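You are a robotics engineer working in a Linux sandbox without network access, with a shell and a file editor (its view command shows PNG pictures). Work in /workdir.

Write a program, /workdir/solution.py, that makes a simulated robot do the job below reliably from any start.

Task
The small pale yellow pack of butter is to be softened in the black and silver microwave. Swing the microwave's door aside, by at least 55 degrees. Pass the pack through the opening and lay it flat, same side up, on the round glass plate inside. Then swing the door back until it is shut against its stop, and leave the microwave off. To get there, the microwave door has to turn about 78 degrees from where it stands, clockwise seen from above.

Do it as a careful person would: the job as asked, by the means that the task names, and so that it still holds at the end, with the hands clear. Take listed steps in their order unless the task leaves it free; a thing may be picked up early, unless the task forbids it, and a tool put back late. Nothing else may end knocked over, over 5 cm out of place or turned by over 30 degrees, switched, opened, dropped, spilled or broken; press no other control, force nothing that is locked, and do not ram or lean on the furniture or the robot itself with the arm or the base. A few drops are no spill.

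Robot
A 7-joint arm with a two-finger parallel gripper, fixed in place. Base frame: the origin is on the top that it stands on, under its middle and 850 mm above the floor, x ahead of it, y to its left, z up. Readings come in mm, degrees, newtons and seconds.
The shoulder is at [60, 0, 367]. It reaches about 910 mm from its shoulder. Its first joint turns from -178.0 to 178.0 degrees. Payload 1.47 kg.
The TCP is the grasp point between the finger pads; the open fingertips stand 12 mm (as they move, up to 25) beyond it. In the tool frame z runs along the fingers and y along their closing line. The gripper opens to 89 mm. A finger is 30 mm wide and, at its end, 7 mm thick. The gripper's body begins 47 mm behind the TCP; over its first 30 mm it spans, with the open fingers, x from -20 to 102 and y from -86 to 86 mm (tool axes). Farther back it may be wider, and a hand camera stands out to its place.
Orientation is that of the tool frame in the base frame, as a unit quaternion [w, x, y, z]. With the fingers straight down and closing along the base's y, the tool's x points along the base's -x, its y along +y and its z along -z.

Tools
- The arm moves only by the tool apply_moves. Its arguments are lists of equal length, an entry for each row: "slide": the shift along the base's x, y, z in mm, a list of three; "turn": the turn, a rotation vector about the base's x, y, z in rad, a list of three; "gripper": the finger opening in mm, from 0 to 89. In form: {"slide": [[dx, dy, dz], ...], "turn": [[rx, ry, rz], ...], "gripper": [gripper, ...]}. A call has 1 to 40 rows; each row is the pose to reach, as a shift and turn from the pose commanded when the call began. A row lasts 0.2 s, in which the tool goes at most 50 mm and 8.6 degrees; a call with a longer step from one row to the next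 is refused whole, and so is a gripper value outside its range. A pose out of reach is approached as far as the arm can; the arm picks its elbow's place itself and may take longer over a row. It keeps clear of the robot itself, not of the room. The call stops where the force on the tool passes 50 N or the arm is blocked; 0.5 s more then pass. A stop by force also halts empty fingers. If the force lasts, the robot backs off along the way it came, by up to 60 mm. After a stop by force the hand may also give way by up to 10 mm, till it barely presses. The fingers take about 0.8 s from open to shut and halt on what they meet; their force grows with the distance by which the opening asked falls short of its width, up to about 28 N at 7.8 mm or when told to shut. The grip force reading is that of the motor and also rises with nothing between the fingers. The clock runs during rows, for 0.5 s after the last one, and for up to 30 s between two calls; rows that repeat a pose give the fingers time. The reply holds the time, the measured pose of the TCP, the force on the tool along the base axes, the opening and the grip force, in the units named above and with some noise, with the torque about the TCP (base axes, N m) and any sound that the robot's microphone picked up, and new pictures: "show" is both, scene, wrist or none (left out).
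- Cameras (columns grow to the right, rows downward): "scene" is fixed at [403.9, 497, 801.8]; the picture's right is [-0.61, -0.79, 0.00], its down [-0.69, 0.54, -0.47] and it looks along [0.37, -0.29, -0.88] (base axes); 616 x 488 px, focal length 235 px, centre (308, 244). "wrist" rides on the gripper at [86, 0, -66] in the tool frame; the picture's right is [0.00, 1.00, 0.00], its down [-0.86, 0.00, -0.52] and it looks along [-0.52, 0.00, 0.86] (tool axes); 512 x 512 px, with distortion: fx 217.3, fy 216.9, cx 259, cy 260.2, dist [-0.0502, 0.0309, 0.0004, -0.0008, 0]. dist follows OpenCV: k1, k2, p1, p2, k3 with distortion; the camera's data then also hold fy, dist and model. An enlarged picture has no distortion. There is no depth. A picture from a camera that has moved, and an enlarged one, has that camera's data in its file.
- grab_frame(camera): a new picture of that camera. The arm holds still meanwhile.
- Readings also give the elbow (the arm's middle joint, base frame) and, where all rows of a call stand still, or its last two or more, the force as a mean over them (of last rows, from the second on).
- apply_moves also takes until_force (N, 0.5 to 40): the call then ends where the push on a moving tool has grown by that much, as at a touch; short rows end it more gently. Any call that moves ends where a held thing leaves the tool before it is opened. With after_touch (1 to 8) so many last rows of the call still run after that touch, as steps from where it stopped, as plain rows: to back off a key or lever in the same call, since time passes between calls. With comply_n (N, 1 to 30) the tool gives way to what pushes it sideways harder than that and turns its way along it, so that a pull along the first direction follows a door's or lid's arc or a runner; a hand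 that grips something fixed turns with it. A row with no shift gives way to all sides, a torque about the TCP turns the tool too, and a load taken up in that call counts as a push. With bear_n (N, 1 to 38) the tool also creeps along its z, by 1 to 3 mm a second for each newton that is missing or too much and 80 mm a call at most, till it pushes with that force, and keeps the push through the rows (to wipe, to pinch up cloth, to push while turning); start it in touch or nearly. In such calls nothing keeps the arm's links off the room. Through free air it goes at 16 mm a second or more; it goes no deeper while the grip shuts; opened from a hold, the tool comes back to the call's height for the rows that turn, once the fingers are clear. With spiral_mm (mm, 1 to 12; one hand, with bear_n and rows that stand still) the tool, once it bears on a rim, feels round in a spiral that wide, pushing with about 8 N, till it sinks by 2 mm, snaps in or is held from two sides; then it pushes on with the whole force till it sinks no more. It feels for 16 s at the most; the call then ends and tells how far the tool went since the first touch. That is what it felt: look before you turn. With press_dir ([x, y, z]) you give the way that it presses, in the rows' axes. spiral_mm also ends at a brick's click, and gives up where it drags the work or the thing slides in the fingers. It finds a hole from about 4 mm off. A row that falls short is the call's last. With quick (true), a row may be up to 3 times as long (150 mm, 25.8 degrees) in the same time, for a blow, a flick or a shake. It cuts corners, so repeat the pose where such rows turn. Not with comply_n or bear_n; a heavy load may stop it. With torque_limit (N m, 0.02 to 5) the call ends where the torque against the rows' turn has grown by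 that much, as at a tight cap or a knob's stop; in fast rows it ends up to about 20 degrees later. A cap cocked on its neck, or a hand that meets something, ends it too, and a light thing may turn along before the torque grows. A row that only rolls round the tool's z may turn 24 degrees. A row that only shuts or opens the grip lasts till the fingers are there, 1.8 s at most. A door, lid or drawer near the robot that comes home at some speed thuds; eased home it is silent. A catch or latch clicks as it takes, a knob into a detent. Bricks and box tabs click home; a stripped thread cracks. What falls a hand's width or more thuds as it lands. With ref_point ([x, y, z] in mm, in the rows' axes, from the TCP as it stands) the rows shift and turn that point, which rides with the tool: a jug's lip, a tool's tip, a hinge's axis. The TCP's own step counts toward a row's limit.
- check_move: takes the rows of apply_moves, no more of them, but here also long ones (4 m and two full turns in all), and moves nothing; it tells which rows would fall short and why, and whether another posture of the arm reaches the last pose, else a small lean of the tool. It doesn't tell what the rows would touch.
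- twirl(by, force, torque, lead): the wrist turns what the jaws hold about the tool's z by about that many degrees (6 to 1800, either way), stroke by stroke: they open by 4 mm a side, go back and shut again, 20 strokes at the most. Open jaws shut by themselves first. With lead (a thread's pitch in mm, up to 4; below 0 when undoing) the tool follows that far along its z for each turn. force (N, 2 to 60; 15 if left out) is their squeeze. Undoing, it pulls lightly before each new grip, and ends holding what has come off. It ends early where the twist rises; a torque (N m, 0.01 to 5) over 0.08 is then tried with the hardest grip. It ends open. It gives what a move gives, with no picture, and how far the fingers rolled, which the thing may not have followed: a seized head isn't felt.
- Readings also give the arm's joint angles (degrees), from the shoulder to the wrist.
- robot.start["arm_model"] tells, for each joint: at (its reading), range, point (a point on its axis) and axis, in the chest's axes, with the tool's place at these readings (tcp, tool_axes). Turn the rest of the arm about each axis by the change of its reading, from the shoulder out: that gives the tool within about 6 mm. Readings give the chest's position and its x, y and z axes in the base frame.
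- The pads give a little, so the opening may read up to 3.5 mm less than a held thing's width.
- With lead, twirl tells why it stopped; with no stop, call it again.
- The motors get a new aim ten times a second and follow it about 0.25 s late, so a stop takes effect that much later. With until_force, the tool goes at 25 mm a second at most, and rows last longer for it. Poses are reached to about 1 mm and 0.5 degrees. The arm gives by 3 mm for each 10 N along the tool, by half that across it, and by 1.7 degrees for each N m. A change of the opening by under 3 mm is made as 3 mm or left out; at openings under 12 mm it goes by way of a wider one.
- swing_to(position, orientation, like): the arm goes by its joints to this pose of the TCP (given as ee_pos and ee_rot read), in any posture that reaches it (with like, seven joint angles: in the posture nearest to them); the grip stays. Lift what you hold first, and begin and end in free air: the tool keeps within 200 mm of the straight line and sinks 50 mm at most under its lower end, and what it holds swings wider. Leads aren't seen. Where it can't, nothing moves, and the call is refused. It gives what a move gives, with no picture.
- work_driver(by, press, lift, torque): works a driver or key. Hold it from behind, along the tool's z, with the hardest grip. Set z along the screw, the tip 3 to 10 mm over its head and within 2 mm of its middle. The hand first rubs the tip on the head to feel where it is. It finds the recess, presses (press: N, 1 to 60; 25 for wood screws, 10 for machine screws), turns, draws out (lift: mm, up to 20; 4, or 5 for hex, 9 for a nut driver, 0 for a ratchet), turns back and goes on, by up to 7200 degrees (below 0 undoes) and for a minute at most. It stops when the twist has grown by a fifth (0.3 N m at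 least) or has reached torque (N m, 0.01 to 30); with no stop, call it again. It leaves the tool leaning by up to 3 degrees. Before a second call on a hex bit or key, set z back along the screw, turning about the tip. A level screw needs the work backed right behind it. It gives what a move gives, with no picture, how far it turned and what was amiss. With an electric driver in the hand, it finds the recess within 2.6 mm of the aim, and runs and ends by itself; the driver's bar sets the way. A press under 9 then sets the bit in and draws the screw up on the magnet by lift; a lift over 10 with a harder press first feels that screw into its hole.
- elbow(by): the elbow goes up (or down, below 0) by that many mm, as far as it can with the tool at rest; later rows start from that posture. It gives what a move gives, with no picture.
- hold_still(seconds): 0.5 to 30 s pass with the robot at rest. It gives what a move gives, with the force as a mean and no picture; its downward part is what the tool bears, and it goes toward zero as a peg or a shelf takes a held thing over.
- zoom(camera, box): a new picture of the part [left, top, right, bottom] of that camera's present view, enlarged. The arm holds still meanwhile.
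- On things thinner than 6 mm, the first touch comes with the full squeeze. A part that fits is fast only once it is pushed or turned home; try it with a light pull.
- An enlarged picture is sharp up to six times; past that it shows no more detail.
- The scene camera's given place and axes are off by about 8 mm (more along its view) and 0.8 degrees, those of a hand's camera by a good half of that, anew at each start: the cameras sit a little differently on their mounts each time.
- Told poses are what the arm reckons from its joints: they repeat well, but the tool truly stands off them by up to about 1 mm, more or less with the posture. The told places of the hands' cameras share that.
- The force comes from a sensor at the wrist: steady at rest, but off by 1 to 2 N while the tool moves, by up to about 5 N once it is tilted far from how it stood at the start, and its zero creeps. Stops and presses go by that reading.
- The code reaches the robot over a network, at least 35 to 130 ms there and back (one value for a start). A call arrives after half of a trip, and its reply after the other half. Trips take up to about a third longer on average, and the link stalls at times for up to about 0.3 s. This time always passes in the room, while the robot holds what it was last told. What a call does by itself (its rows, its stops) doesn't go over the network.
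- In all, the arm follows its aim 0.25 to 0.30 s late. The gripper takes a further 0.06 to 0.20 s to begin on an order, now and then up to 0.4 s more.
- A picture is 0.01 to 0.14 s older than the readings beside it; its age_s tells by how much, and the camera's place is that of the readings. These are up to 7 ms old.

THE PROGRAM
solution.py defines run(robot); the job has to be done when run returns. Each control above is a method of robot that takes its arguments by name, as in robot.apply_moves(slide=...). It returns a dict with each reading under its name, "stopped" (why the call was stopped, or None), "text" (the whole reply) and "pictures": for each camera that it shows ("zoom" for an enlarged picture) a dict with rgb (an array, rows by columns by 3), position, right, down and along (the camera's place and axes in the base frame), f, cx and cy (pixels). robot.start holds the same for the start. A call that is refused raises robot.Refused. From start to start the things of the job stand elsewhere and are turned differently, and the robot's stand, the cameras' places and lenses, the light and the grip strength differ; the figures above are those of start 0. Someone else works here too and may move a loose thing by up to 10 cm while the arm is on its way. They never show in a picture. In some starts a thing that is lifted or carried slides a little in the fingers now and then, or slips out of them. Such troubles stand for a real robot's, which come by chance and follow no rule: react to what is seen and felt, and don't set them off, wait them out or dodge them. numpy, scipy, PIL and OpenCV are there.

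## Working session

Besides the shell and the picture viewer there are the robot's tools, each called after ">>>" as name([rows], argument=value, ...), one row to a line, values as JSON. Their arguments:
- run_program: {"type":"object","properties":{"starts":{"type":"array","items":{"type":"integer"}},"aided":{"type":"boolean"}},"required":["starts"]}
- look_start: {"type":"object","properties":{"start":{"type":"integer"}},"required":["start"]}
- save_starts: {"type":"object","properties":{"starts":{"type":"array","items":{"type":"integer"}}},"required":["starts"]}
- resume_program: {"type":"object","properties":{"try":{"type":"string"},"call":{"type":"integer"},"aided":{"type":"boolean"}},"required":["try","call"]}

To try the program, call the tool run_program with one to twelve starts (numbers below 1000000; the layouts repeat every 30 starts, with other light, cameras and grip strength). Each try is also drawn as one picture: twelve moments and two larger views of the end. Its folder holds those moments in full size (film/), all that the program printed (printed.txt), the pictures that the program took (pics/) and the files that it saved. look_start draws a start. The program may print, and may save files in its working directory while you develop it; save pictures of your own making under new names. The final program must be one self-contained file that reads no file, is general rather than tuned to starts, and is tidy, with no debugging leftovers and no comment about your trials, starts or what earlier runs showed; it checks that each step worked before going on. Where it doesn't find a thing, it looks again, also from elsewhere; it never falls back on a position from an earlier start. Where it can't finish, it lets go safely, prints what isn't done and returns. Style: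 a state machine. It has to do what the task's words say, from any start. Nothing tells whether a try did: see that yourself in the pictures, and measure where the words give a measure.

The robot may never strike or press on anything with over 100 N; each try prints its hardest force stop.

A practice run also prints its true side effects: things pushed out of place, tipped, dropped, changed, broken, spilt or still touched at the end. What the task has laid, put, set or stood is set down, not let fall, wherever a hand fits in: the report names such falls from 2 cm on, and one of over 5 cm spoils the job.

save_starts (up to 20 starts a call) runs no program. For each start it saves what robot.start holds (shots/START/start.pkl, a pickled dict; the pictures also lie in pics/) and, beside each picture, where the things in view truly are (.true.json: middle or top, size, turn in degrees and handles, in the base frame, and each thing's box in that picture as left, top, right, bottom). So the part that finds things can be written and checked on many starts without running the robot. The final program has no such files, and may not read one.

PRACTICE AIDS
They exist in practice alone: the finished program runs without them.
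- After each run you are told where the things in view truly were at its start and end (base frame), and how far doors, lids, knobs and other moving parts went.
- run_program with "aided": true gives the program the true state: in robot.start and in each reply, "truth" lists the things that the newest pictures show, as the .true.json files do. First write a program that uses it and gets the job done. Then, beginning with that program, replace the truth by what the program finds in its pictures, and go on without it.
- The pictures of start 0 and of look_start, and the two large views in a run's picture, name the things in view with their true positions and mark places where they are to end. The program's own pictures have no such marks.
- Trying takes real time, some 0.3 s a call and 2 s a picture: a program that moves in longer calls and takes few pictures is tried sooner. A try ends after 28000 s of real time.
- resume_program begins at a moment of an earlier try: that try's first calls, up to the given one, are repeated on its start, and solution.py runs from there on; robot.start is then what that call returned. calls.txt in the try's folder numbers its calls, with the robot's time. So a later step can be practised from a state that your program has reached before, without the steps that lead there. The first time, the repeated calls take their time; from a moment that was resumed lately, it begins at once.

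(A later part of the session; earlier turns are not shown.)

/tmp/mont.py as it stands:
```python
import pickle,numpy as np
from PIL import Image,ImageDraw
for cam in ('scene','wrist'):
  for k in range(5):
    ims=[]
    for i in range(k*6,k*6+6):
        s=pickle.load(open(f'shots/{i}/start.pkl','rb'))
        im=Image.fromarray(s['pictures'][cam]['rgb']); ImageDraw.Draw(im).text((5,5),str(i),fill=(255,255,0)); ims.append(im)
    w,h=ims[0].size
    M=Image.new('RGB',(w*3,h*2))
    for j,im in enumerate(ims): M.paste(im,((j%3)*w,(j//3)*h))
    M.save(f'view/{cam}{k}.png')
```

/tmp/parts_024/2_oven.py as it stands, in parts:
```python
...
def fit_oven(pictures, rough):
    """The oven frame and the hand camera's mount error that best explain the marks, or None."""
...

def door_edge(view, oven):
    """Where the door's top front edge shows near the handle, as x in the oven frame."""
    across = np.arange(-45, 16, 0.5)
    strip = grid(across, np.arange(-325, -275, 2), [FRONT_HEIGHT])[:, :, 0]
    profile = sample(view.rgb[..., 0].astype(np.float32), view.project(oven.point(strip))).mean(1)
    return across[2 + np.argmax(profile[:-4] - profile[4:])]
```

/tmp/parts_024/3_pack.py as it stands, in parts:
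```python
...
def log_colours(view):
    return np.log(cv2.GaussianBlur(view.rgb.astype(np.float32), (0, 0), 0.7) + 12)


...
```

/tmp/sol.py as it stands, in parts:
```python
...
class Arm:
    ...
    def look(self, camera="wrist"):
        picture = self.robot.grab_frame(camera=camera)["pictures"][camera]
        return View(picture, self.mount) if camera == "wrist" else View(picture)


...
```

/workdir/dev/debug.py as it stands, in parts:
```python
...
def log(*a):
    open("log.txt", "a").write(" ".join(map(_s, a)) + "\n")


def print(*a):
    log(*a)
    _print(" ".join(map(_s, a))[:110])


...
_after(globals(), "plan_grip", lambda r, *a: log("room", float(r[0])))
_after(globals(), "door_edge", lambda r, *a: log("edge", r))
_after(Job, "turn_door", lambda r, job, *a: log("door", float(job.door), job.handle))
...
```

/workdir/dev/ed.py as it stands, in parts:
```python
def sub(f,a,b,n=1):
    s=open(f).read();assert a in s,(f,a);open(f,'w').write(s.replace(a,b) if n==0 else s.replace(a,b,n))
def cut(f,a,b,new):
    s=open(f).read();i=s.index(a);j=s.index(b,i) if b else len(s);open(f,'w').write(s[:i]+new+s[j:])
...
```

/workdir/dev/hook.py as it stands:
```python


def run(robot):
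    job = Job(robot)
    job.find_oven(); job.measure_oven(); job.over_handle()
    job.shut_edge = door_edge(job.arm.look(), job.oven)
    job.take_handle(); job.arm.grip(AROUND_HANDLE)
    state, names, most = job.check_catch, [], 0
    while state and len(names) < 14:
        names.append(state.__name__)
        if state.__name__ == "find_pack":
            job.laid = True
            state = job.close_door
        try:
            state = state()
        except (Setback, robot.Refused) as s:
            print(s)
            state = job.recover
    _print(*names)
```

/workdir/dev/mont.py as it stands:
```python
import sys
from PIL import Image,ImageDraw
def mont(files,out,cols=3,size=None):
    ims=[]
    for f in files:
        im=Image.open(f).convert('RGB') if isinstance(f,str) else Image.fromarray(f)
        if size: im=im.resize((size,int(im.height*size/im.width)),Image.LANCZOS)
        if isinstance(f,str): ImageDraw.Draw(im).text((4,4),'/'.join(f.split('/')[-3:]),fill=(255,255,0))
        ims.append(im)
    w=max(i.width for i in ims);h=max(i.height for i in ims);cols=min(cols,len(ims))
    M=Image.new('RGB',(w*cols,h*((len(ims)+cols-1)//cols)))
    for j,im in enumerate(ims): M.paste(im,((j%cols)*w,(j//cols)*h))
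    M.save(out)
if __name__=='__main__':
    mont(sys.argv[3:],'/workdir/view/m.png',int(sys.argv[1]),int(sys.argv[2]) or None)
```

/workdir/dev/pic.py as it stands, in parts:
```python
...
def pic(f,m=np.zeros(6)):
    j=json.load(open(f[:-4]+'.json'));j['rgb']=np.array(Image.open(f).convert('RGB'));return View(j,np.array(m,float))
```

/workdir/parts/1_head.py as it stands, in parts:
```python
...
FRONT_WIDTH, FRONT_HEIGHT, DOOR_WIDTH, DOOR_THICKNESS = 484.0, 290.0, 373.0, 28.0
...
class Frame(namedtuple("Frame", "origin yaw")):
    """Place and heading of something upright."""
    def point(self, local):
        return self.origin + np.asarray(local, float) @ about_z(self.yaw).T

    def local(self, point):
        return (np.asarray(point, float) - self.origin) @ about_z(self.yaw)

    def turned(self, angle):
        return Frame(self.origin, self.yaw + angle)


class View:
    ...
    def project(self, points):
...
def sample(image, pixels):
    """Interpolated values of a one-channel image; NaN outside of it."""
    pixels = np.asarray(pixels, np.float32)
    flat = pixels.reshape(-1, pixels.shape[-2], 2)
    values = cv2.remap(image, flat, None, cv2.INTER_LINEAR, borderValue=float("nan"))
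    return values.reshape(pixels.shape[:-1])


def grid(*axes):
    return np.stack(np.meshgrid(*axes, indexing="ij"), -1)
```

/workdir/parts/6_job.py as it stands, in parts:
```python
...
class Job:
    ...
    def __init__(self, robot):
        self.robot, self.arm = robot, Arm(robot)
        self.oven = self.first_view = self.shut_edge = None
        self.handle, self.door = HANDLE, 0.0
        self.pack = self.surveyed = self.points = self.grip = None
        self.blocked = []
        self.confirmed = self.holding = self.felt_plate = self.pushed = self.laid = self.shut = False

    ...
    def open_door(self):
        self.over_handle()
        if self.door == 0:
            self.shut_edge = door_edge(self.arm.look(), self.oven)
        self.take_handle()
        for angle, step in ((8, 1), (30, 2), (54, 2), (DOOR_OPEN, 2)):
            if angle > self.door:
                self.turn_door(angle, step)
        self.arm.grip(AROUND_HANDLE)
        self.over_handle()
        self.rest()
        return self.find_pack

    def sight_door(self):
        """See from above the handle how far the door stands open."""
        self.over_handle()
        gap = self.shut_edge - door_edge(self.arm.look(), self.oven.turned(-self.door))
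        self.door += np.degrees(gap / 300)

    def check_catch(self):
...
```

>>> run_program(starts=[97,98,100,101,103,104,106,109,112,113,124,126])

```text
start 97: the program ran to its end; ended at 97 s after 49 calls; force stops 0; side effects: none; picture: runs/031_start97/film.png
truly, at the start (base frame, mm): microwave door middle [406.0, -668.0, 151.0], turned to 0.0 degrees (shut 0.0, open 100.0); butter pack middle [11.0, -342.0, 20.0], turned 51.0 degrees; microwave time dial middle [162.0, -643.0, 157.0], turned to -0.0 degrees (shut 0.0, open 330.0)
truly, at the end (base frame, mm): microwave door middle [406.0, -668.0, 151.0], turned to 0.0 degrees (shut 0.0, open 100.0); butter pack middle [11.0, -342.0, 20.0], turned 51.0 degrees; microwave time dial middle [162.0, -643.0, 157.0], turned to -0.0 degrees (shut 0.0, open 330.0); microwave stop button middle [184.0, -652.0, 49.0], slid to -0.0 (shut 0.0, open 2.0); microwave start button middle [140.0, -652.0, 49.0], slid to -0.0 (shut 0.0, open 2.0)
truly, parts that move: microwave door turns from 0 (shut) to 100 (open) degrees: 0 at the start, 0 to 78.4 on the way, 0 at the end; microwave time dial turns from 0 (shut) to 330 (open) degrees: -0 at the start, -0 to -0 on the way, -0 at the end; microwave stop button slides from 0 (shut) to 2 (open) mm: -0 at the start, -0 to -0 on the way, -0 at the end; microwave start button slides from 0 (shut) to 2 (open) mm: -0 at the start, -0 to -0 on the way, -0 at the end; microwave turntable turns from 0 (shut) to 90 (open) degrees: 0 at the start, 0 to 0 on the way, 0 at the end; rice cooker heat dial turns from 210 (shut) to 0 (open) degrees: 210 at the start, 210 to 210 on the way, 210 at the end
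check_catch hook_door check_catch open_door find_pack check_door

start 98: the program ran to its end; ended at 94 s after 49 calls; force stops 0; side effects: none; picture: runs/031_start98/film.png
truly, at the start (base frame, mm): microwave door middle [795.0, -221.0, 151.0], turned to 0.0 degrees (shut 0.0, open 100.0); butter pack middle [344.0, -362.0, 20.0], turned 37.0 degrees; microwave plate top [916.0, -354.0, 52.0], turned -135.0 degrees
truly, at the end (base frame, mm): microwave door middle [795.0, -221.0, 151.0], turned to 0.0 degrees (shut 0.0, open 100.0); butter pack middle [344.0, -362.0, 20.0], turned 37.0 degrees; microwave plate top [916.0, -354.0, 52.0], turned -135.0 degrees; microwave time dial middle [604.0, -376.0, 157.0], turned to -0.0 degrees (shut 0.0, open 330.0); microwave stop button middle [626.0, -366.0, 49.0], slid to -0.0 (shut 0.0, open 2.0); microwave start button middle [595.0, -398.0, 49.0], slid to -0.0 (shut 0.0, open 2.0)
truly, parts that move: microwave door turns from 0 (shut) to 100 (open) degrees: 0 at the start, 0 to 78.1 on the way, 0 at the end; microwave time dial turns from 0 (shut) to 330 (open) degrees: -0 at the start, -0 to -0 on the way, -0 at the end; microwave stop button slides from 0 (shut) to 2 (open) mm: -0 at the start, -0 to -0 on the way, -0 at the end; microwave start button slides from 0 (shut) to 2 (open) mm: -0 at the start, -0 to -0 on the way, -0 at the end; microwave turntable turns from 0 (shut) to 90 (open) degrees: 0 at the start, 0 to 0 on the way, 0 at the end; odds unit top drawer slides from 0 (shut) to 410 (open) mm: 0 at the start, 0 to 0 on the way, 0 at the end; rice cooker heat dial turns from 210 (shut) to 0 (open) degrees: 210 at the start, 210 to 210 on the way, 210 at the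 end
check_catch hook_door check_catch open_door find_pack check_door

start 100: the program ran to its end; ended at 98 s after 49 calls; force stops 0; side effects: none; picture: runs/031_start100/film.png
truly, at the start (base frame, mm): microwave door middle [718.0, 406.0, 151.0], turned to 0.0 degrees (shut 0.0, open 100.0); butter pack middle [571.0, -5.0, 20.0], turned 42.0 degrees; microwave time dial middle [693.0, 162.0, 157.0], turned to -0.0 degrees (shut 0.0, open 330.0); microwave start button middle [702.0, 140.0, 49.0], slid to -0.0 (shut 0.0, open 2.0); microwave stop button middle [702.0, 184.0, 49.0], slid to -0.0 (shut 0.0, open 2.0); sandwich press plate middle [370.0, -233.0, 93.0], turned to -0.0 degrees (shut 0.0, open 100.0); sandwich press switch middle [260.0, -119.0, 28.0], turned to -7.0 degrees (shut -7.0, open 7.0); sandwich press middle [370.0, -256.0, 34.0], turned -180.0 degrees
truly, at the end (base frame, mm): microwave door middle [718.0, 406.0, 151.0], turned to 0.0 degrees (shut 0.0, open 100.0); butter pack middle [571.0, -5.0, 20.0], turned 42.0 degrees; microwave time dial middle [693.0, 162.0, 157.0], turned to -0.0 degrees (shut 0.0, open 330.0); microwave stop button middle [702.0, 184.0, 49.0], slid to -0.0 (shut 0.0, open 2.0); microwave start button middle [702.0, 140.0, 49.0], slid to -0.0 (shut 0.0, open 2.0)
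truly, parts that move: microwave door turns from 0 (shut) to 100 (open) degrees: 0 at the start, 0 to 78.1 on the way, 0 at the end; microwave time dial turns from 0 (shut) to 330 (open) degrees: -0 at the start, -0 to -0 on the way, -0 at the end; microwave start button slides from 0 (shut) to 2 (open) mm: -0 at the start, -0 to -0 on the way, -0 at the end; microwave stop button slides from 0 (shut) to 2 (open) mm: -0 at the start, -0 to -0 on the way, -0 at the end; sandwich press plate turns from 0 (shut) to 100 (open) degrees: -0 at the start, -0 to -0 on the way, -0 at the end; sandwich press switch turns from -7 (shut) to 7 (open) degrees: -7 at the start, -7 to -7 on the way, -7 at the end; microwave turntable turns from 0 (shut) to 90 (open) degrees: 0 at the start, 0 to 0 on the way, 0 at the end; odds unit top drawer slides from 0 (shut) to 410 (open) mm: 0 at the start, 0 to 0 on the way, 0 at the end
check_catch hook_door check_catch open_door find_pack check_door

start 101: the program ran to its end; ended at 93 s after 49 calls; force stops 0; side effects: none; picture: runs/031_start101/film.png
truly, at the start (base frame, mm): microwave door middle [668.0, 406.0, 151.0], turned to 0.0 degrees (shut 0.0, open 100.0); butter pack middle [395.0, 57.0, 20.0], turned 150.0 degrees; microwave time dial middle [643.0, 162.0, 157.0], turned to -0.0 degrees (shut 0.0, open 330.0); microwave stop button middle [652.0, 184.0, 49.0], slid to -0.0 (shut 0.0, open 2.0); microwave start button middle [652.0, 140.0, 49.0], slid to -0.0 (shut 0.0, open 2.0)
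truly, at the end (base frame, mm): microwave door middle [668.0, 406.0, 151.0], turned to 0.0 degrees (shut 0.0, open 100.0); butter pack middle [395.0, 57.0, 20.0], turned 150.0 degrees; microwave time dial middle [643.0, 162.0, 157.0], turned to -0.0 degrees (shut 0.0, open 330.0); microwave stop button middle [652.0, 184.0, 49.0], slid to -0.0 (shut 0.0, open 2.0); microwave start button middle [652.0, 140.0, 49.0], slid to -0.0 (shut 0.0, open 2.0)
truly, parts that move: microwave door turns from 0 (shut) to 100 (open) degrees: 0 at the start, 0 to 79.1 on the way, 0 at the end; microwave time dial turns from 0 (shut) to 330 (open) degrees: -0 at the start, -0 to -0 on the way, -0 at the end; microwave stop button slides from 0 (shut) to 2 (open) mm: -0 at the start, -0 to -0 on the way, -0 at the end; microwave start button slides from 0 (shut) to 2 (open) mm: -0 at the start, -0 to -0 on the way, -0 at the end; microwave turntable turns from 0 (shut) to 90 (open) degrees: 0 at the start, 0 to 0 on the way, 0 at the end; odds unit top drawer slides from 0 (shut) to 410 (open) mm: 0 at the start, 0 to 0 on the way, 0 at the end
check_catch hook_door check_catch open_door find_pack check_door

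start 103: the program ran to its end; ended at 93 s after 49 calls; force stops 0; side effects: none; picture: runs/031_start103/film.png
truly, at the start (base frame, mm): microwave door middle [668.0, 406.0, 151.0], turned to 0.0 degrees (shut 0.0, open 100.0); butter pack middle [417.0, 81.0, 20.0], turned 75.0 degrees; sandwich press plate middle [320.0, -233.0, 93.0], turned to -0.0 degrees (shut 0.0, open 100.0); microwave time dial middle [643.0, 162.0, 157.0], turned to -0.0 degrees (shut 0.0, open 330.0); sandwich press middle [320.0, -256.0, 34.0], turned -180.0 degrees; sandwich press switch middle [210.0, -119.0, 28.0], turned to -7.0 degrees (shut -7.0, open 7.0); rice cooker heat dial middle [737.0, -137.0, 52.0], turned to 210.0 degrees (shut 210.0, open 0.0); microwave start button middle [652.0, 140.0, 49.0], slid to -0.0 (shut 0.0, open 2.0); sandwich press plug middle [520.0, -480.0, 170.0], turned -180.0 degrees; rice cooker lid middle [829.0, -229.0, 215.0], turned -135.0 degrees; microwave stop button middle [652.0, 184.0, 49.0], slid to -0.0 (shut 0.0, open 2.0); sandwich press cord middle [458.0, -433.0, 32.0]
truly, at the end (base frame, mm): microwave door middle [668.0, 406.0, 151.0], turned to 0.0 degrees (shut 0.0, open 100.0); butter pack middle [417.0, 81.0, 20.0], turned 75.0 degrees; microwave time dial middle [643.0, 162.0, 157.0], turned to -0.0 degrees (shut 0.0, open 330.0); microwave stop button middle [652.0, 184.0, 49.0], slid to -0.0 (shut 0.0, open 2.0); microwave start button middle [652.0, 140.0, 49.0], slid to -0.0 (shut 0.0, open 2.0)
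truly, parts that move: microwave door turns from 0 (shut) to 100 (open) degrees: 0 at the start, 0 to 77.6 on the way, 0 at the end; sandwich press plate turns from 0 (shut) to 100 (open) degrees: -0 at the start, -0 to -0 on the way, -0 at the end; microwave time dial turns from 0 (shut) to 330 (open) degrees: -0 at the start, -0 to -0 on the way, -0 at the end; sandwich press switch turns from -7 (shut) to 7 (open) degrees: -7 at the start, -7 to -7 on the way, -7 at the end; rice cooker heat dial turns from 210 (shut) to 0 (open) degrees: 210 at the start, 210 to 210 on the way, 210 at the end; microwave start button slides from 0 (shut) to 2 (open) mm: -0 at the start, -0 to -0 on the way, -0 at the end; microwave stop button slides from 0 (shut) to 2 (open) mm: -0 at the start, -0 to -0 on the way, -0 at the end; microwave turntable turns from 0 (shut) to 90 (open) degrees: 0 at the start, 0 to 0 on the way, 0 at the end
check_catch hook_door check_catch open_door find_pack check_door

start 104: the program ran to its end; ended at 95 s after 49 calls; force stops 0; side effects: none; picture: runs/031_start104/film.png
truly, at the start (base frame, mm): microwave door middle [668.0, 406.0, 151.0], turned to 0.0 degrees (shut 0.0, open 100.0); butter pack middle [407.0, 17.0, 20.0], turned 176.0 degrees; sandwich press plate middle [320.0, -233.0, 93.0], turned to -0.0 degrees (shut 0.0, open 100.0); sandwich press middle [320.0, -256.0, 34.0], turned -180.0 degrees; microwave time dial middle [643.0, 162.0, 157.0], turned to -0.0 degrees (shut 0.0, open 330.0); rice cooker heat dial middle [737.0, -137.0, 52.0], turned to 210.0 degrees (shut 210.0, open 0.0); sandwich press plug middle [520.0, -480.0, 170.0], turned -180.0 degrees; rice cooker lid middle [829.0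, -229.0, 215.0], turned -135.0 degrees; microwave start button middle [652.0, 140.0, 49.0], slid to -0.0 (shut 0.0, open 2.0)
truly, at the end (base frame, mm): microwave door middle [668.0, 406.0, 151.0], turned to 0.0 degrees (shut 0.0, open 100.0); butter pack middle [407.0, 17.0, 20.0], turned 176.0 degrees; microwave time dial middle [643.0, 162.0, 157.0], turned to -0.0 degrees (shut 0.0, open 330.0); microwave stop button middle [652.0, 184.0, 49.0], slid to -0.0 (shut 0.0, open 2.0); microwave start button middle [652.0, 140.0, 49.0], slid to -0.0 (shut 0.0, open 2.0)
truly, parts that move: microwave door turns from 0 (shut) to 100 (open) degrees: 0 at the start, 0 to 78.2 on the way, 0 at the end; sandwich press plate turns from 0 (shut) to 100 (open) degrees: -0 at the start, -0 to -0 on the way, -0 at the end; microwave time dial turns from 0 (shut) to 330 (open) degrees: -0 at the start, -0 to -0 on the way, -0 at the end; rice cooker heat dial turns from 210 (shut) to 0 (open) degrees: 210 at the start, 210 to 210 on the way, 210 at the end; microwave start button slides from 0 (shut) to 2 (open) mm: -0 at the start, -0 to -0 on the way, -0 at the end; microwave stop button slides from 0 (shut) to 2 (open) mm: -0 at the start, -0 to -0 on the way, -0 at the end; microwave turntable turns from 0 (shut) to 90 (open) degrees: 0 at the start, 0 to 0 on the way, 0 at the end; odds unit top drawer slides from 0 (shut) to 410 (open) mm: 0 at the start, 0 to 0 on the way, 0 at the end
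check_catch hook_door check_catch open_door find_pack check_door

start 106: the program ran to its end; ended at 129 s after 72 calls; force stops 0; side effects: none; picture: runs/031_start106/film.png
truly, at the start (base frame, mm): microwave door middle [668.0, 406.0, 151.0], turned to 0.0 degrees (shut 0.0, open 100.0); butter pack middle [463.0, 80.0, 20.0], turned -8.0 degrees; microwave time dial middle [643.0, 162.0, 157.0], turned to -0.0 degrees (shut 0.0, open 330.0); sandwich press plate middle [320.0, -233.0, 93.0], turned to -0.0 degrees (shut 0.0, open 100.0); microwave start button middle [652.0, 140.0, 49.0], slid to -0.0 (shut 0.0, open 2.0); sandwich press middle [320.0, -256.0, 34.0], turned -180.0 degrees; microwave stop button middle [652.0, 184.0, 49.0], slid to -0.0 (shut 0.0, open 2.0); sandwich press switch middle [210.0, -119.0, 28.0], turned to -7.0 degrees (shut -7.0, open 7.0); rice cooker heat dial middle [737.0, -137.0, 52.0], turned to 210.0 degrees (shut 210.0, open 0.0); rice cooker lid middle [829.0, -229.0, 215.0], turned -135.0 degrees
truly, at the end (base frame, mm): microwave door middle [668.0, 406.0, 151.0], turned to 0.0 degrees (shut 0.0, open 100.0); butter pack middle [463.0, 80.0, 20.0], turned -8.0 degrees; microwave time dial middle [643.0, 162.0, 157.0], turned to -0.0 degrees (shut 0.0, open 330.0); microwave stop button middle [652.0, 184.0, 49.0], slid to -0.0 (shut 0.0, open 2.0); microwave start button middle [652.0, 140.0, 49.0], slid to -0.0 (shut 0.0, open 2.0)
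truly, parts that move: microwave door turns from 0 (shut) to 100 (open) degrees: 0 at the start, 0 to 77.9 on the way, 0 at the end; microwave time dial turns from 0 (shut) to 330 (open) degrees: -0 at the start, -0 to -0 on the way, -0 at the end; sandwich press plate turns from 0 (shut) to 100 (open) degrees: -0 at the start, -0 to -0 on the way, -0 at the end; microwave start button slides from 0 (shut) to 2 (open) mm: -0 at the start, -0 to -0 on the way, -0 at the end; microwave stop button slides from 0 (shut) to 2 (open) mm: -0 at the start, -0 to -0 on the way, -0 at the end; sandwich press switch turns from -7 (shut) to 7 (open) degrees: -7 at the start, -7 to -7 on the way, -7 at the end; rice cooker heat dial turns from 210 (shut) to 0 (open) degrees: 210 at the start, 210 to 210 on the way, 210 at the end; microwave turntable turns from 0 (shut) to 90 (open) degrees: 0 at the start, 0 to 0 on the way, 0 at the end
stopped in row 2: the force on the tool changed by as much as was asked; the commanded pose now lies on the ro
check_catch hook_door check_catch hook_door recover find_oven measure_oven open_door find_pack check_door

start 109: the program ran to its end; ended at 91 s after 49 calls; force stops 0; side effects: none; picture: runs/031_start109/film.png
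truly, at the start (base frame, mm): microwave door middle [668.0, 406.0, 151.0], turned to 0.0 degrees (shut 0.0, open 100.0); butter pack middle [410.0, 36.0, 20.0], turned 81.0 degrees; microwave time dial middle [643.0, 162.0, 157.0], turned to -0.0 degrees (shut 0.0, open 330.0); microwave start button middle [652.0, 140.0, 49.0], slid to -0.0 (shut 0.0, open 2.0); microwave stop button middle [652.0, 184.0, 49.0], slid to -0.0 (shut 0.0, open 2.0); sandwich press plate middle [320.0, -233.0, 93.0], turned to -0.0 degrees (shut 0.0, open 100.0); rice cooker heat dial middle [737.0, -137.0, 52.0], turned to 210.0 degrees (shut 210.0, open 0.0); sandwich press switch middle [210.0, -119.0, 28.0], turned to -7.0 degrees (shut -7.0, open 7.0); sandwich press middle [320.0, -256.0, 34.0], turned -180.0 degrees
truly, at the end (base frame, mm): microwave door middle [668.0, 406.0, 151.0], turned to 0.0 degrees (shut 0.0, open 100.0); butter pack middle [410.0, 36.0, 20.0], turned 81.0 degrees; microwave time dial middle [643.0, 162.0, 157.0], turned to -0.0 degrees (shut 0.0, open 330.0); microwave stop button middle [652.0, 184.0, 49.0], slid to -0.0 (shut 0.0, open 2.0); microwave start button middle [652.0, 140.0, 49.0], slid to -0.0 (shut 0.0, open 2.0)
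truly, parts that move: microwave door turns from 0 (shut) to 100 (open) degrees: 0 at the start, 0 to 78.1 on the way, 0 at the end; microwave time dial turns from 0 (shut) to 330 (open) degrees: -0 at the start, -0 to -0 on the way, -0 at the end; microwave start button slides from 0 (shut) to 2 (open) mm: -0 at the start, -0 to -0 on the way, -0 at the end; microwave stop button slides from 0 (shut) to 2 (open) mm: -0 at the start, -0 to -0 on the way, -0 at the end; sandwich press plate turns from 0 (shut) to 100 (open) degrees: -0 at the start, -0 to -0 on the way, -0 at the end; rice cooker heat dial turns from 210 (shut) to 0 (open) degrees: 210 at the start, 210 to 210 on the way, 210 at the end; sandwich press switch turns from -7 (shut) to 7 (open) degrees: -7 at the start, -7 to -7 on the way, -7 at the end; microwave turntable turns from 0 (shut) to 90 (open) degrees: 0 at the start, 0 to 0 on the way, 0 at the end
check_catch hook_door check_catch open_door find_pack check_door

start 112: the program ran to its end; ended at 94 s after 49 calls; force stops 0; side effects: none; picture: runs/031_start112/film.png
truly, at the start (base frame, mm): microwave door middle [668.0, 406.0, 151.0], turned to 0.0 degrees (shut 0.0, open 100.0); butter pack middle [406.0, 44.0, 20.0], turned -174.0 degrees; microwave time dial middle [643.0, 162.0, 157.0], turned to -0.0 degrees (shut 0.0, open 330.0); microwave start button middle [652.0, 140.0, 49.0], slid to -0.0 (shut 0.0, open 2.0); microwave stop button middle [652.0, 184.0, 49.0], slid to -0.0 (shut 0.0, open 2.0); sandwich press plate middle [320.0, -233.0, 93.0], turned to -0.0 degrees (shut 0.0, open 100.0)
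truly, at the end (base frame, mm): microwave door middle [668.0, 406.0, 151.0], turned to 0.0 degrees (shut 0.0, open 100.0); butter pack middle [406.0, 44.0, 20.0], turned -174.0 degrees; microwave time dial middle [643.0, 162.0, 157.0], turned to -0.0 degrees (shut 0.0, open 330.0); microwave stop button middle [652.0, 184.0, 49.0], slid to -0.0 (shut 0.0, open 2.0); microwave start button middle [652.0, 140.0, 49.0], slid to -0.0 (shut 0.0, open 2.0)
truly, parts that move: microwave door turns from 0 (shut) to 100 (open) degrees: 0 at the start, 0 to 78.7 on the way, 0 at the end; microwave time dial turns from 0 (shut) to 330 (open) degrees: -0 at the start, -0 to -0 on the way, -0 at the end; microwave start button slides from 0 (shut) to 2 (open) mm: -0 at the start, -0 to -0 on the way, -0 at the end; microwave stop button slides from 0 (shut) to 2 (open) mm: -0 at the start, -0 to -0 on the way, -0 at the end; sandwich press plate turns from 0 (shut) to 100 (open) degrees: -0 at the start, -0 to -0 on the way, -0 at the end; microwave turntable turns from 0 (shut) to 90 (open) degrees: 0 at the start, 0 to 0 on the way, 0 at the end; odds unit top drawer slides from 0 (shut) to 410 (open) mm: 0 at the start, 0 to 0 on the way, 0 at the end; rice cooker heat dial turns from 210 (shut) to 0 (open) degrees: 210 at the start, 210 to 210 on the way, 210 at the end
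check_catch hook_door check_catch open_door find_pack check_door

start 113: the program ran to its end; ended at 95 s after 50 calls; force stops 0; side effects: none; picture: runs/031_start113/film.png
truly, at the start (base frame, mm): microwave door middle [668.0, 406.0, 151.0], turned to 0.0 degrees (shut 0.0, open 100.0); butter pack middle [358.0, -16.0, 20.0], turned -41.0 degrees; microwave time dial middle [643.0, 162.0, 157.0], turned to -0.0 degrees (shut 0.0, open 330.0); microwave start button middle [652.0, 140.0, 49.0], slid to -0.0 (shut 0.0, open 2.0); microwave stop button middle [652.0, 184.0, 49.0], slid to -0.0 (shut 0.0, open 2.0)
truly, at the end (base frame, mm): microwave door middle [668.0, 406.0, 151.0], turned to 0.0 degrees (shut 0.0, open 100.0); butter pack middle [358.0, -16.0, 20.0], turned -41.0 degrees; microwave time dial middle [643.0, 162.0, 157.0], turned to -0.0 degrees (shut 0.0, open 330.0); microwave stop button middle [652.0, 184.0, 49.0], slid to -0.0 (shut 0.0, open 2.0); microwave start button middle [652.0, 140.0, 49.0], slid to -0.0 (shut 0.0, open 2.0)
truly, parts that move: microwave door turns from 0 (shut) to 100 (open) degrees: 0 at the start, 0 to 78.1 on the way, 0 at the end; microwave time dial turns from 0 (shut) to 330 (open) degrees: -0 at the start, -0 to -0 on the way, -0 at the end; microwave start button slides from 0 (shut) to 2 (open) mm: -0 at the start, -0 to -0 on the way, -0 at the end; microwave stop button slides from 0 (shut) to 2 (open) mm: -0 at the start, -0 to -0 on the way, -0 at the end; microwave turntable turns from 0 (shut) to 90 (open) degrees: 0 at the start, 0 to 0 on the way, 0 at the end; odds unit top drawer slides from 0 (shut) to 410 (open) mm: 0 at the start, 0 to 0 on the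 way, 0 at the end; rice cooker heat dial turns from 210 (shut) to 0 (open) degrees: 210 at the start, 210 to 210 on the way, 210 at the end
check_catch hook_door check_catch open_door find_pack check_door

start 124: the program ran to its end; ended at 98 s after 72 calls; force stops 0; side effects: none; picture: runs/031_start124/film.png
truly, at the start (base frame, mm): microwave door middle [406.0, -668.0, 151.0], turned to 0.0 degrees (shut 0.0, open 100.0); butter pack middle [57.0, -286.0, 20.0], turned 33.0 degrees; microwave time dial middle [162.0, -643.0, 157.0], turned to -0.0 degrees (shut 0.0, open 330.0); microwave start button middle [140.0, -652.0, 49.0], slid to -0.0 (shut 0.0, open 2.0); microwave stop button middle [184.0, -652.0, 49.0], slid to -0.0 (shut 0.0, open 2.0)
truly, at the end (base frame, mm): microwave door middle [406.0, -648.0, 151.0], turned to 6.1 degrees (shut 0.0, open 100.0); butter pack middle [57.0, -286.0, 20.0], turned 33.0 degrees; microwave plate top [398.0, -848.0, 52.0], turned 180.0 degrees; microwave time dial middle [162.0, -643.0, 157.0], turned to -0.0 degrees (shut 0.0, open 330.0); microwave stop button middle [184.0, -652.0, 49.0], slid to -0.0 (shut 0.0, open 2.0)
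truly, parts that move: microwave door turns from 0 (shut) to 100 (open) degrees: 0 at the start, 0 to 6.3 on the way, 6.1 at the end; microwave time dial turns from 0 (shut) to 330 (open) degrees: -0 at the start, -0 to -0 on the way, -0 at the end; microwave start button slides from 0 (shut) to 2 (open) mm: -0 at the start, -0 to -0 on the way, -0 at the end; microwave stop button slides from 0 (shut) to 2 (open) mm: -0 at the start, -0 to -0 on the way, -0 at the end; microwave turntable turns from 0 (shut) to 90 (open) degrees: 0 at the start, 0 to 0 on the way, 0 at the end; rice cooker heat dial turns from 210 (shut) to 0 (open) degrees: 210 at the start, 210 to 210 on the way, 210 at the end
stopped in row 1: the force on the tool changed by as much as was asked; the commanded pose now lies on the ro
stopped in row 1: the force on the tool changed by as much as was asked; the commanded pose now lies on the ro
stopped in row 1: the force on the tool changed by as much as was asked; the commanded pose now lies on the ro
check_catch hook_door check_catch hook_door recover find_oven measure_oven open_door recover find_oven measure_oven open_door recover find_oven

start 126: the program ran to its end; ended at 94 s after 49 calls; force stops 0; side effects: none; picture: runs/031_start126/film.png
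truly, at the start (base frame, mm): microwave door middle [668.0, 406.0, 151.0], turned to 0.0 degrees (shut 0.0, open 100.0); butter pack middle [384.0, -46.0, 20.0], turned 45.0 degrees; sandwich press plate middle [320.0, -233.0, 93.0], turned to -0.0 degrees (shut 0.0, open 100.0); sandwich press middle [320.0, -256.0, 34.0], turned -180.0 degrees; microwave time dial middle [643.0, 162.0, 157.0], turned to -0.0 degrees (shut 0.0, open 330.0); sandwich press switch middle [210.0, -119.0, 28.0], turned to -7.0 degrees (shut -7.0, open 7.0); rice cooker heat dial middle [737.0, -137.0, 52.0], turned to 210.0 degrees (shut 210.0, open 0.0); sandwich press plug middle [520.0, -480.0, 170.0], turned -180.0 degrees; rice cooker lid middle [829.0, -229.0, 215.0], turned -135.0 degrees; microwave start button middle [652.0, 140.0, 49.0], slid to -0.0 (shut 0.0, open 2.0); sandwich press cord middle [458.0, -433.0, 32.0]; microwave stop button middle [652.0, 184.0, 49.0], slid to -0.0 (shut 0.0, open 2.0)
truly, at the end (base frame, mm): microwave door middle [668.0, 406.0, 151.0], turned to 0.0 degrees (shut 0.0, open 100.0); butter pack middle [384.0, -46.0, 20.0], turned 45.0 degrees; microwave plate top [848.0, 398.0, 52.0], turned -90.0 degrees; microwave time dial middle [643.0, 162.0, 157.0], turned to -0.0 degrees (shut 0.0, open 330.0); microwave stop button middle [652.0, 184.0, 49.0], slid to -0.0 (shut 0.0, open 2.0); microwave start button middle [652.0, 140.0, 49.0], slid to -0.0 (shut 0.0, open 2.0)
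truly, parts that move: microwave door turns from 0 (shut) to 100 (open) degrees: 0 at the start, 0 to 78.2 on the way, 0 at the end; sandwich press plate turns from 0 (shut) to 100 (open) degrees: -0 at the start, -0 to -0 on the way, -0 at the end; microwave time dial turns from 0 (shut) to 330 (open) degrees: -0 at the start, -0 to -0 on the way, -0 at the end; sandwich press switch turns from -7 (shut) to 7 (open) degrees: -7 at the start, -7 to -7 on the way, -7 at the end; rice cooker heat dial turns from 210 (shut) to 0 (open) degrees: 210 at the start, 210 to 210 on the way, 210 at the end; microwave start button slides from 0 (shut) to 2 (open) mm: -0 at the start, -0 to -0 on the way, -0 at the end; microwave stop button slides from 0 (shut) to 2 (open) mm: -0 at the start, -0 to -0 on the way, -0 at the end; microwave turntable turns from 0 (shut) to 90 (open) degrees: 0 at the start, 0 to 0 on the way, 0 at the end
check_catch hook_door check_catch open_door find_pack check_door
```

```bash
cd /workdir && for s in 97 98 100 101 103 104 106 109 112 113 124 126; do echo -n "$s: "; grep "^edge" runs/031_start$s/log.txt | tr '\n' ' '; echo; done; ls runs/031_start106/pics runs/031_start124/pics | grep "wrist.png" | tr '\n' ' '
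```

```text
97: edge 2.00 edge 2.00 edge -29.50 edge 2.00 
98: edge 1.00 edge 0.50 edge -30.00 edge 1.00 
100: edge 1.50 edge 1.50 edge -27.00 edge 1.50 
101: edge 1.00 edge 1.00 edge -29.00 edge 1.00 
103: edge 1.00 edge 1.00 edge -30.50 edge 1.50 
104: edge 1.00 edge 1.00 edge -32.00 edge 1.00 
106: edge 1.00 edge 1.00 edge 8.50 edge -8.00 edge 5.00 
109: edge 1.50 edge 1.50 edge -30.50 edge 1.50 
112: edge 1.00 edge 1.00 edge -28.00 edge 1.00 
113: edge 4.00 edge 1.50 edge -26.00 edge 4.00 
124: edge 1.00 edge 1.00 edge 6.00 edge -17.50 edge -18.50 
126: edge 1.50 edge 1.50 edge -31.50 edge 1.50 
000_wrist.png 005_wrist.png 007_wrist.png 009_wrist.png 012_wrist.png 014_wrist.png 020_wrist.png 032_wrist.png 047_wrist.png 049_wrist.png 052_wrist.png 054_wrist.png 057_wrist.png 090_wrist.png 000_wrist.png 005_wrist.png 007_wrist.png 009_wrist.png 012_wrist.png 014_wrist.png 020_wrist.png 032_wrist.png 046_wrist.png 048_wrist.png 051_wrist.png 053_wrist.png 056_wrist.png 066_wrist.png 068_wrist.png 071_wrist.png 073_wrist.png 076_wrist.png 086_wrist.png 
```

```bash
cd /workdir && python3 dev/mont.py 4 380 runs/031_start106/pics/{020,032,057}_wrist.png runs/031_start124/pics/{020,032}_wrist.png runs/031_start113/pics/{020,032}_wrist.png runs/031_start97/pics/032_wrist.png
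```

```text
Traceback (most recent call last):
  File "/workdir/dev/mont.py", line 15, in <module>
    mont(sys.argv[3:],'/workdir/view/m.png',int(sys.argv[1]),int(sys.argv[2]) or None)
    ~~~~^^^^^^^^^^^^^^^^^^^^^^^^^^^^^^^^^^^^^^^^^^^^^^^^^^^^^^^^^^^^^^^^^^^^^^^^^^^^^^
  File "/workdir/dev/mont.py", line 6, in mont
    im=Image.open(f).convert('RGB') if isinstance(f,str) else Image.fromarray(f)
       ~~~~~~~~~~^^^
FileNotFoundError: [Errno 2] No such file or directory: 'runs/031_start113/pics/020_wrist.png'
```

View /workdir/view/m.png

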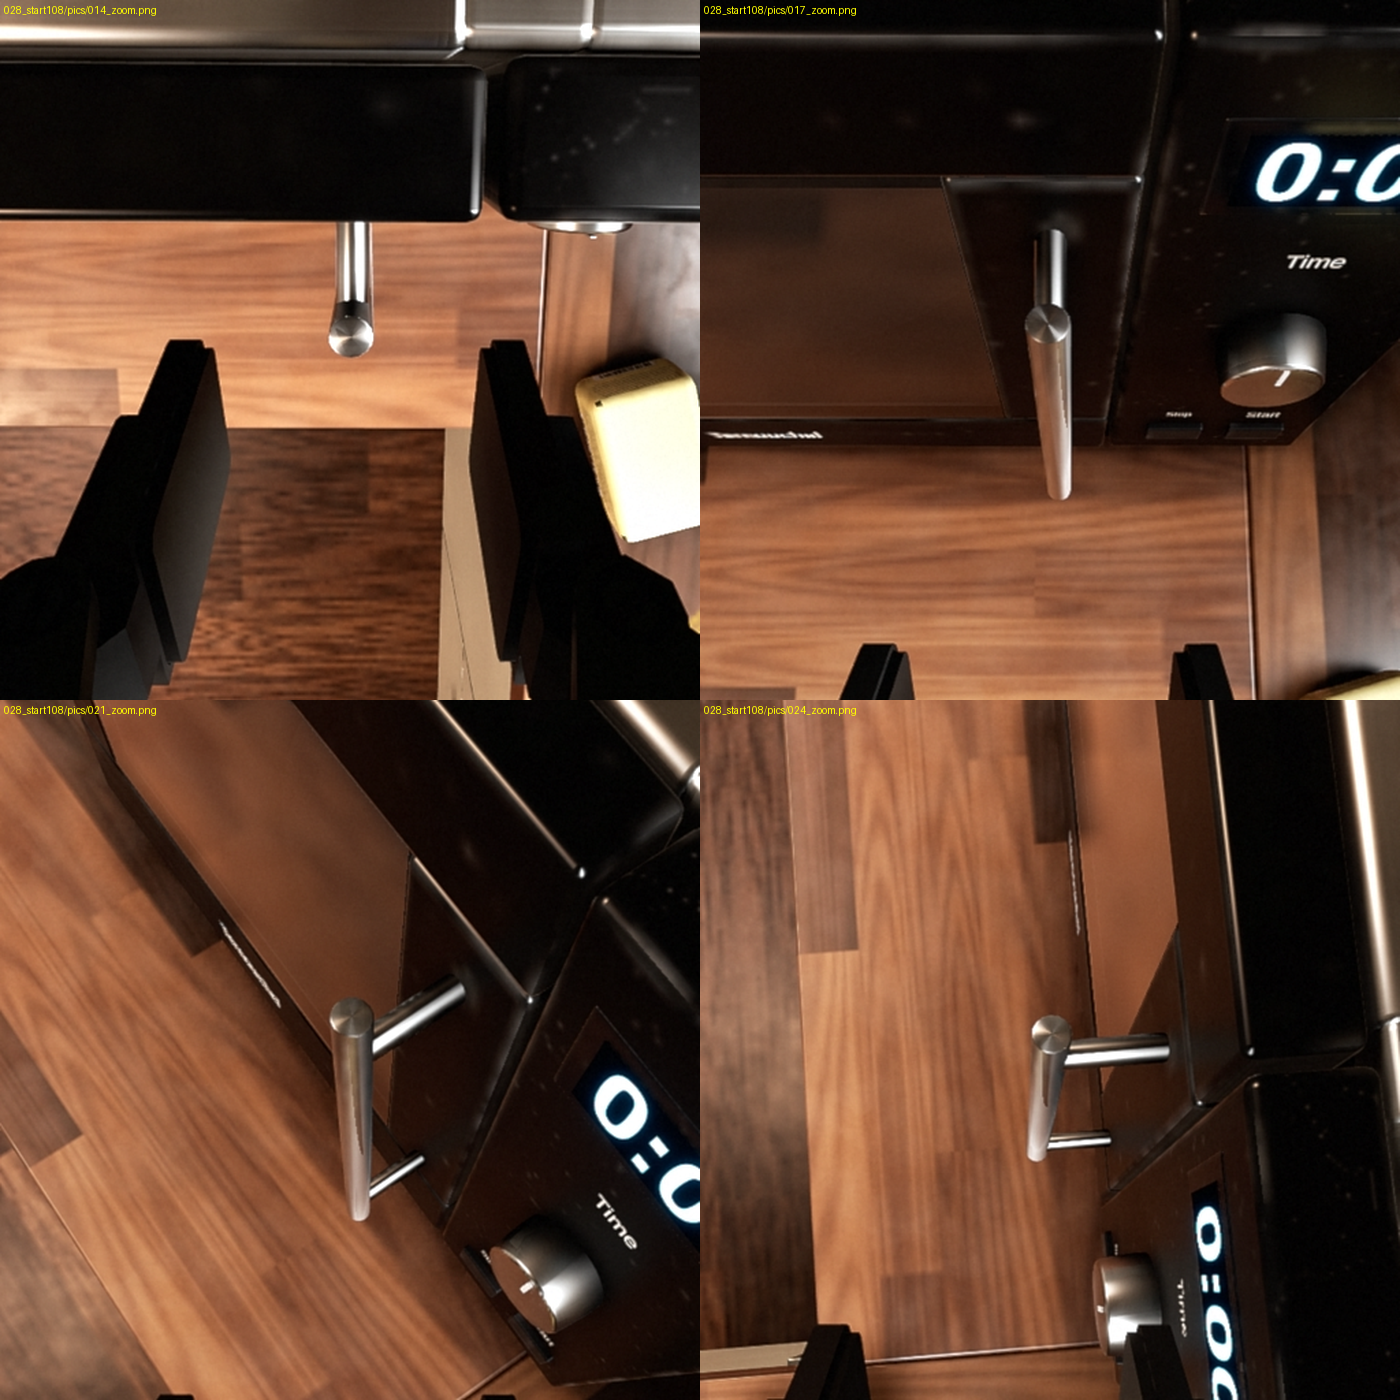

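```bash
cd /workdir && f113=$(ls runs/031_start113/pics/*_wrist.png | sed -n '6,8p'); python3 dev/mont.py 4 380 runs/031_start106/pics/{020,032,057}_wrist.png runs/031_start124/pics/{020,032}_wrist.png $f113 && echo ok
```

```text
ok
```

View /workdir/view/m.png

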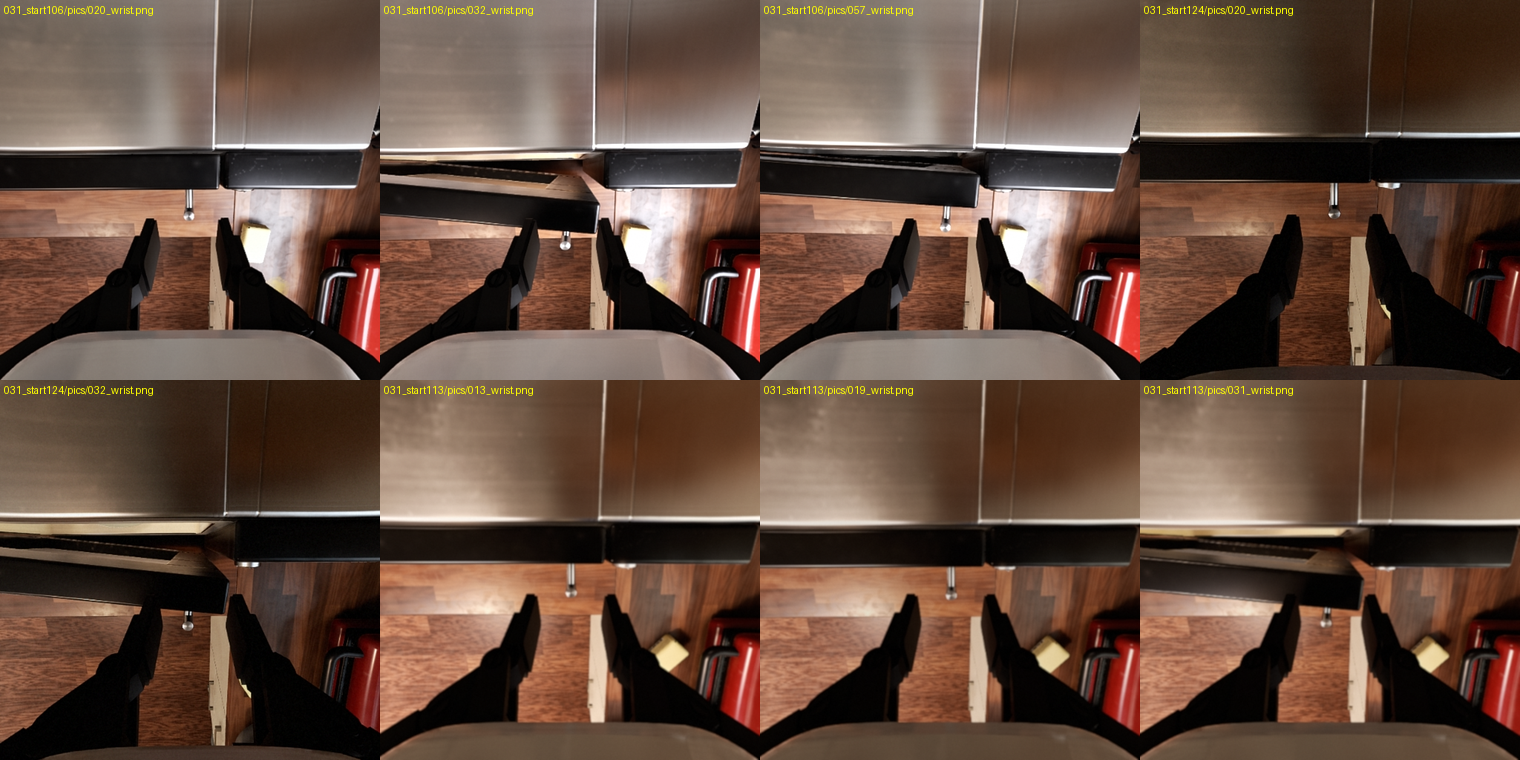

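```bash
cd /workdir && cat dev/pic.py | head -30; python3 - <<'E'
exec(open('dev/ed.py').read())
cut(O,'def door_edge(view, oven):',None,'''def door_angle(view, oven, near):
    """The angle, close to a guess, at which the door's black top stands out best from what lies before it."""
    red = log_colours(view)[..., 0]
    strip = grid([-6, -3, -1, 1, 3, 6, 12, 17, 22], np.arange(-290, -170, 4), [FRONT_HEIGHT])[:, :, 0]
    angles = near + np.arange(-3, 10, 0.1)
    shades = np.array([sample(red, view.project(oven.turned(-angle).point(strip))).mean(1) for angle in angles])
    before, rim, top = shades[:, :3], shades[:, 3:6], shades[:, 6:]
    return angles[np.nanargmax(before.mean(1) - rim.mean(1) - top.max(1) / 2)]


''')
sub(J,'self.oven = self.first_view = self.shut_edge = None','self.oven = self.first_view = self.seen_shut = None')
sub(J,'self.shut_edge = door_edge(self.arm.look(), self.oven)','self.seen_shut = door_angle(self.arm.look(), self.oven, 0)')
sub(J,'''        gap = self.shut_edge - door_edge(self.arm.look(), self.oven.turned(-self.door))
        self.door += np.degrees(gap / 300)
''','''        self.door = door_angle(self.arm.look(), self.oven, self.door) - self.seen_shut
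''')
sub('dev/debug.py','"door_edge", lambda r, *a: log("edge", r)','"door_angle", lambda r, *a: log("edge", float(r))')
sub('dev/hook.py','job.shut_edge = door_edge(job.arm.look(), job.oven)','job.seen_shut = door_angle(job.arm.look(), job.oven, 0)')
E
tail -5 parts/2_oven.py | cat -A | tail -4; head -3 parts/3_pack.py; cat dev/t_front.py | head -30
```

```text
import glob,pickle,time,json,sys;sys.path.insert(0,'/workdir/dev');from mont import mont
from PIL import Image
exec(''.join(open(f).read() for f in sorted(glob.glob('/workdir/parts/[1234]_*.py'))))
np.set_printoptions(precision=1,suppress=True,linewidth=170)
def pic(f,m=np.zeros(6)):
    j=json.load(open(f[:-4]+'.json'));j['rgb']=np.array(Image.open(f).convert('RGB'));return View(j,np.array(m,float))
    before, rim, top = shades[:, :3], shades[:, 3:6], shades[:, 6:]$
    return angles[np.nanargmax(before.mean(1) - rim.mean(1) - top.max(1) / 2)]$
$
$


# ---------------------------------------------------------------- finding the pack
exec(open('/workdir/dev/pic.py').read())
import kin
from collections import Counter
def seg(a,b,pts):
    d=b-a;t=np.clip((pts-a)@d/(d@d),0,1);return np.linalg.norm(pts-a-t[:,None]*d,axis=1).min()
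def arm_gap(pose,pts):
    az=azimuth(pose.position);q0=np.array([az,45,0,95,0,45,wrap(az-heading_of(pose.axes[:,0]))])
    q,e=kin.ik(pose.position,pose.axes,q0)
    p,R,P=kin.fk(q,True)
    top=p-255*R[:,2]
    return min(seg(P[3],P[4],pts)-55,seg(P[4],top,pts)-55),e,q
ovens={'a':(653,593,0),'b':(702,593,0),'c':(883,-43,-45),'d':(917,-78,-45),'e':(594,-653,-90)}
for name in sys.argv[1]:
    o=ovens[name];oven=Frame(np.array([o[0],o[1],0.]),o[2]);pts=oven_points(oven,78)
    print('oven',name)
    for yaw in map(int,sys.argv[2].split(',')):
      for x in (-115,-104,-80,-50):
        row=[]
        for y in (-470,-450,-430,-410,-380,-340,-300,-260,-220,-180):
            pack=Frame(oven.point((x,y,0)),oven.yaw+yaw)
            ext=50*abs(np.cos(np.radians(yaw)))+33*abs(np.sin(np.radians(yaw)))
            if x+ext>(-5 if y<-330 else 25): row.append('-');continue
            if is_staged(oven,pack): row.append('S');continue
            g=plan_grip(pts,[],oven,pack)
            if g.room>=8: row.append('P%s'%('s' if g.slide else ''));continue
            pull=drag_goal(pts,oven,pack)-pack.origin;pull*=min(1,150/np.linalg.norm(pull))
            pose=plan_drag(pts,[],pack,pull)
            path=[drag_entry(pose).shifted(150*UP),drag_entry(pose),pose.shifted(8*UP),pose,pose.shifted(pull),drag_entry(pose).shifted(pull),drag_entry(pose).shifted(pull+200*UP)]
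            c=clearance(pts,SHUT_HAND,path);G=[arm_gap(p,pts) for p in path]
            gap=min(g[0] for g in G);e=max(g[1] for g in G);l=pull@about_z(oven.yaw)
```

```bash
cd /workdir && python3 - <<'E'
import re
s=open('parts/2_oven.py').read().rstrip('\n')+'\n';open('parts/2_oven.py','w').write(s)
s=open('parts/1_head.py').read().rstrip('\n')+'\n\n\n';open('parts/1_head.py','w').write(s)
E
cat > dev/t_door.py <<'E'
exec(open('/workdir/dev/pic.py').read())
import re
for d in sorted(glob.glob('/workdir/runs/'+sys.argv[1])):
    try: L=open(d+'/log.txt').read()
    except OSError: continue
    m=re.search(r'^oven \((\S+) (\S+) (\S+)\) \[(.*)\]',L,re.M)
    if not m: continue
    rough=Frame(np.array([float(m[1]),float(m[2]),0]),float(m[3]))
    fs=sorted(glob.glob(d+'/pics/*_wrist.png'))[1:]
    def top(v,oven):
        l=oven.local(v.position); return np.linalg.norm(l-[20,-347,411])<25 or (abs(l[2]-411)<8 and -70<l[0]<45 and abs(l[1]+347)<15)
    k=[i for i,f in enumerate(fs) if top(pic(f),rough)]
    if not k: continue
    fit=fit_oven([pic(f).picture for f in fs[k[0]-4:k[0]]],rough)
    oven,mount=fit
    print(d.split('/')[-1],' '.join('%.1f'%door_angle(pic(fs[i],mount),oven,0) for i in k),end=' | ' if len(sys.argv)>2 else '\n')
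E
python3 dev/t_door.py '031*'; python3 dev/t_door.py '02[1-5]*' x
```

```text
Traceback (most recent call last):
  File "/workdir/dev/t_door.py", line 16, in <module>
    print(d.split('/')[-1],' '.join('%.1f'%door_angle(pic(fs[i],mount),oven,0) for i in k),end=' | ' if len(sys.argv)>2 else '\n')
                           ~~~~~~~~^^^^^^^^^^^^^^^^^^^^^^^^^^^^^^^^^^^^^^^^^^^^^^^^^^^^^^^
  File "/workdir/dev/t_door.py", line 16, in <genexpr>
    print(d.split('/')[-1],' '.join('%.1f'%door_angle(pic(fs[i],mount),oven,0) for i in k),end=' | ' if len(sys.argv)>2 else '\n')
                                           ~~~~~~~~~~^^^^^^^^^^^^^^^^^^^^^^^^^
  File "<string>", line 258, in door_angle
ValueError: All-NaN slice encountered
Traceback (most recent call last):
  File "/workdir/dev/t_door.py", line 16, in <module>
    print(d.split('/')[-1],' '.join('%.1f'%door_angle(pic(fs[i],mount),oven,0) for i in k),end=' | ' if len(sys.argv)>2 else '\n')
                           ~~~~~~~~^^^^^^^^^^^^^^^^^^^^^^^^^^^^^^^^^^^^^^^^^^^^^^^^^^^^^^^
  File "/workdir/dev/t_door.py", line 16, in <genexpr>
    print(d.split('/')[-1],' '.join('%.1f'%door_angle(pic(fs[i],mount),oven,0) for i in k),end=' | ' if len(sys.argv)>2 else '\n')
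                                           ~~~~~~~~~~^^^^^^^^^^^^^^^^^^^^^^^^^
  File "<string>", line 258, in door_angle
ValueError: All-NaN slice encountered
```

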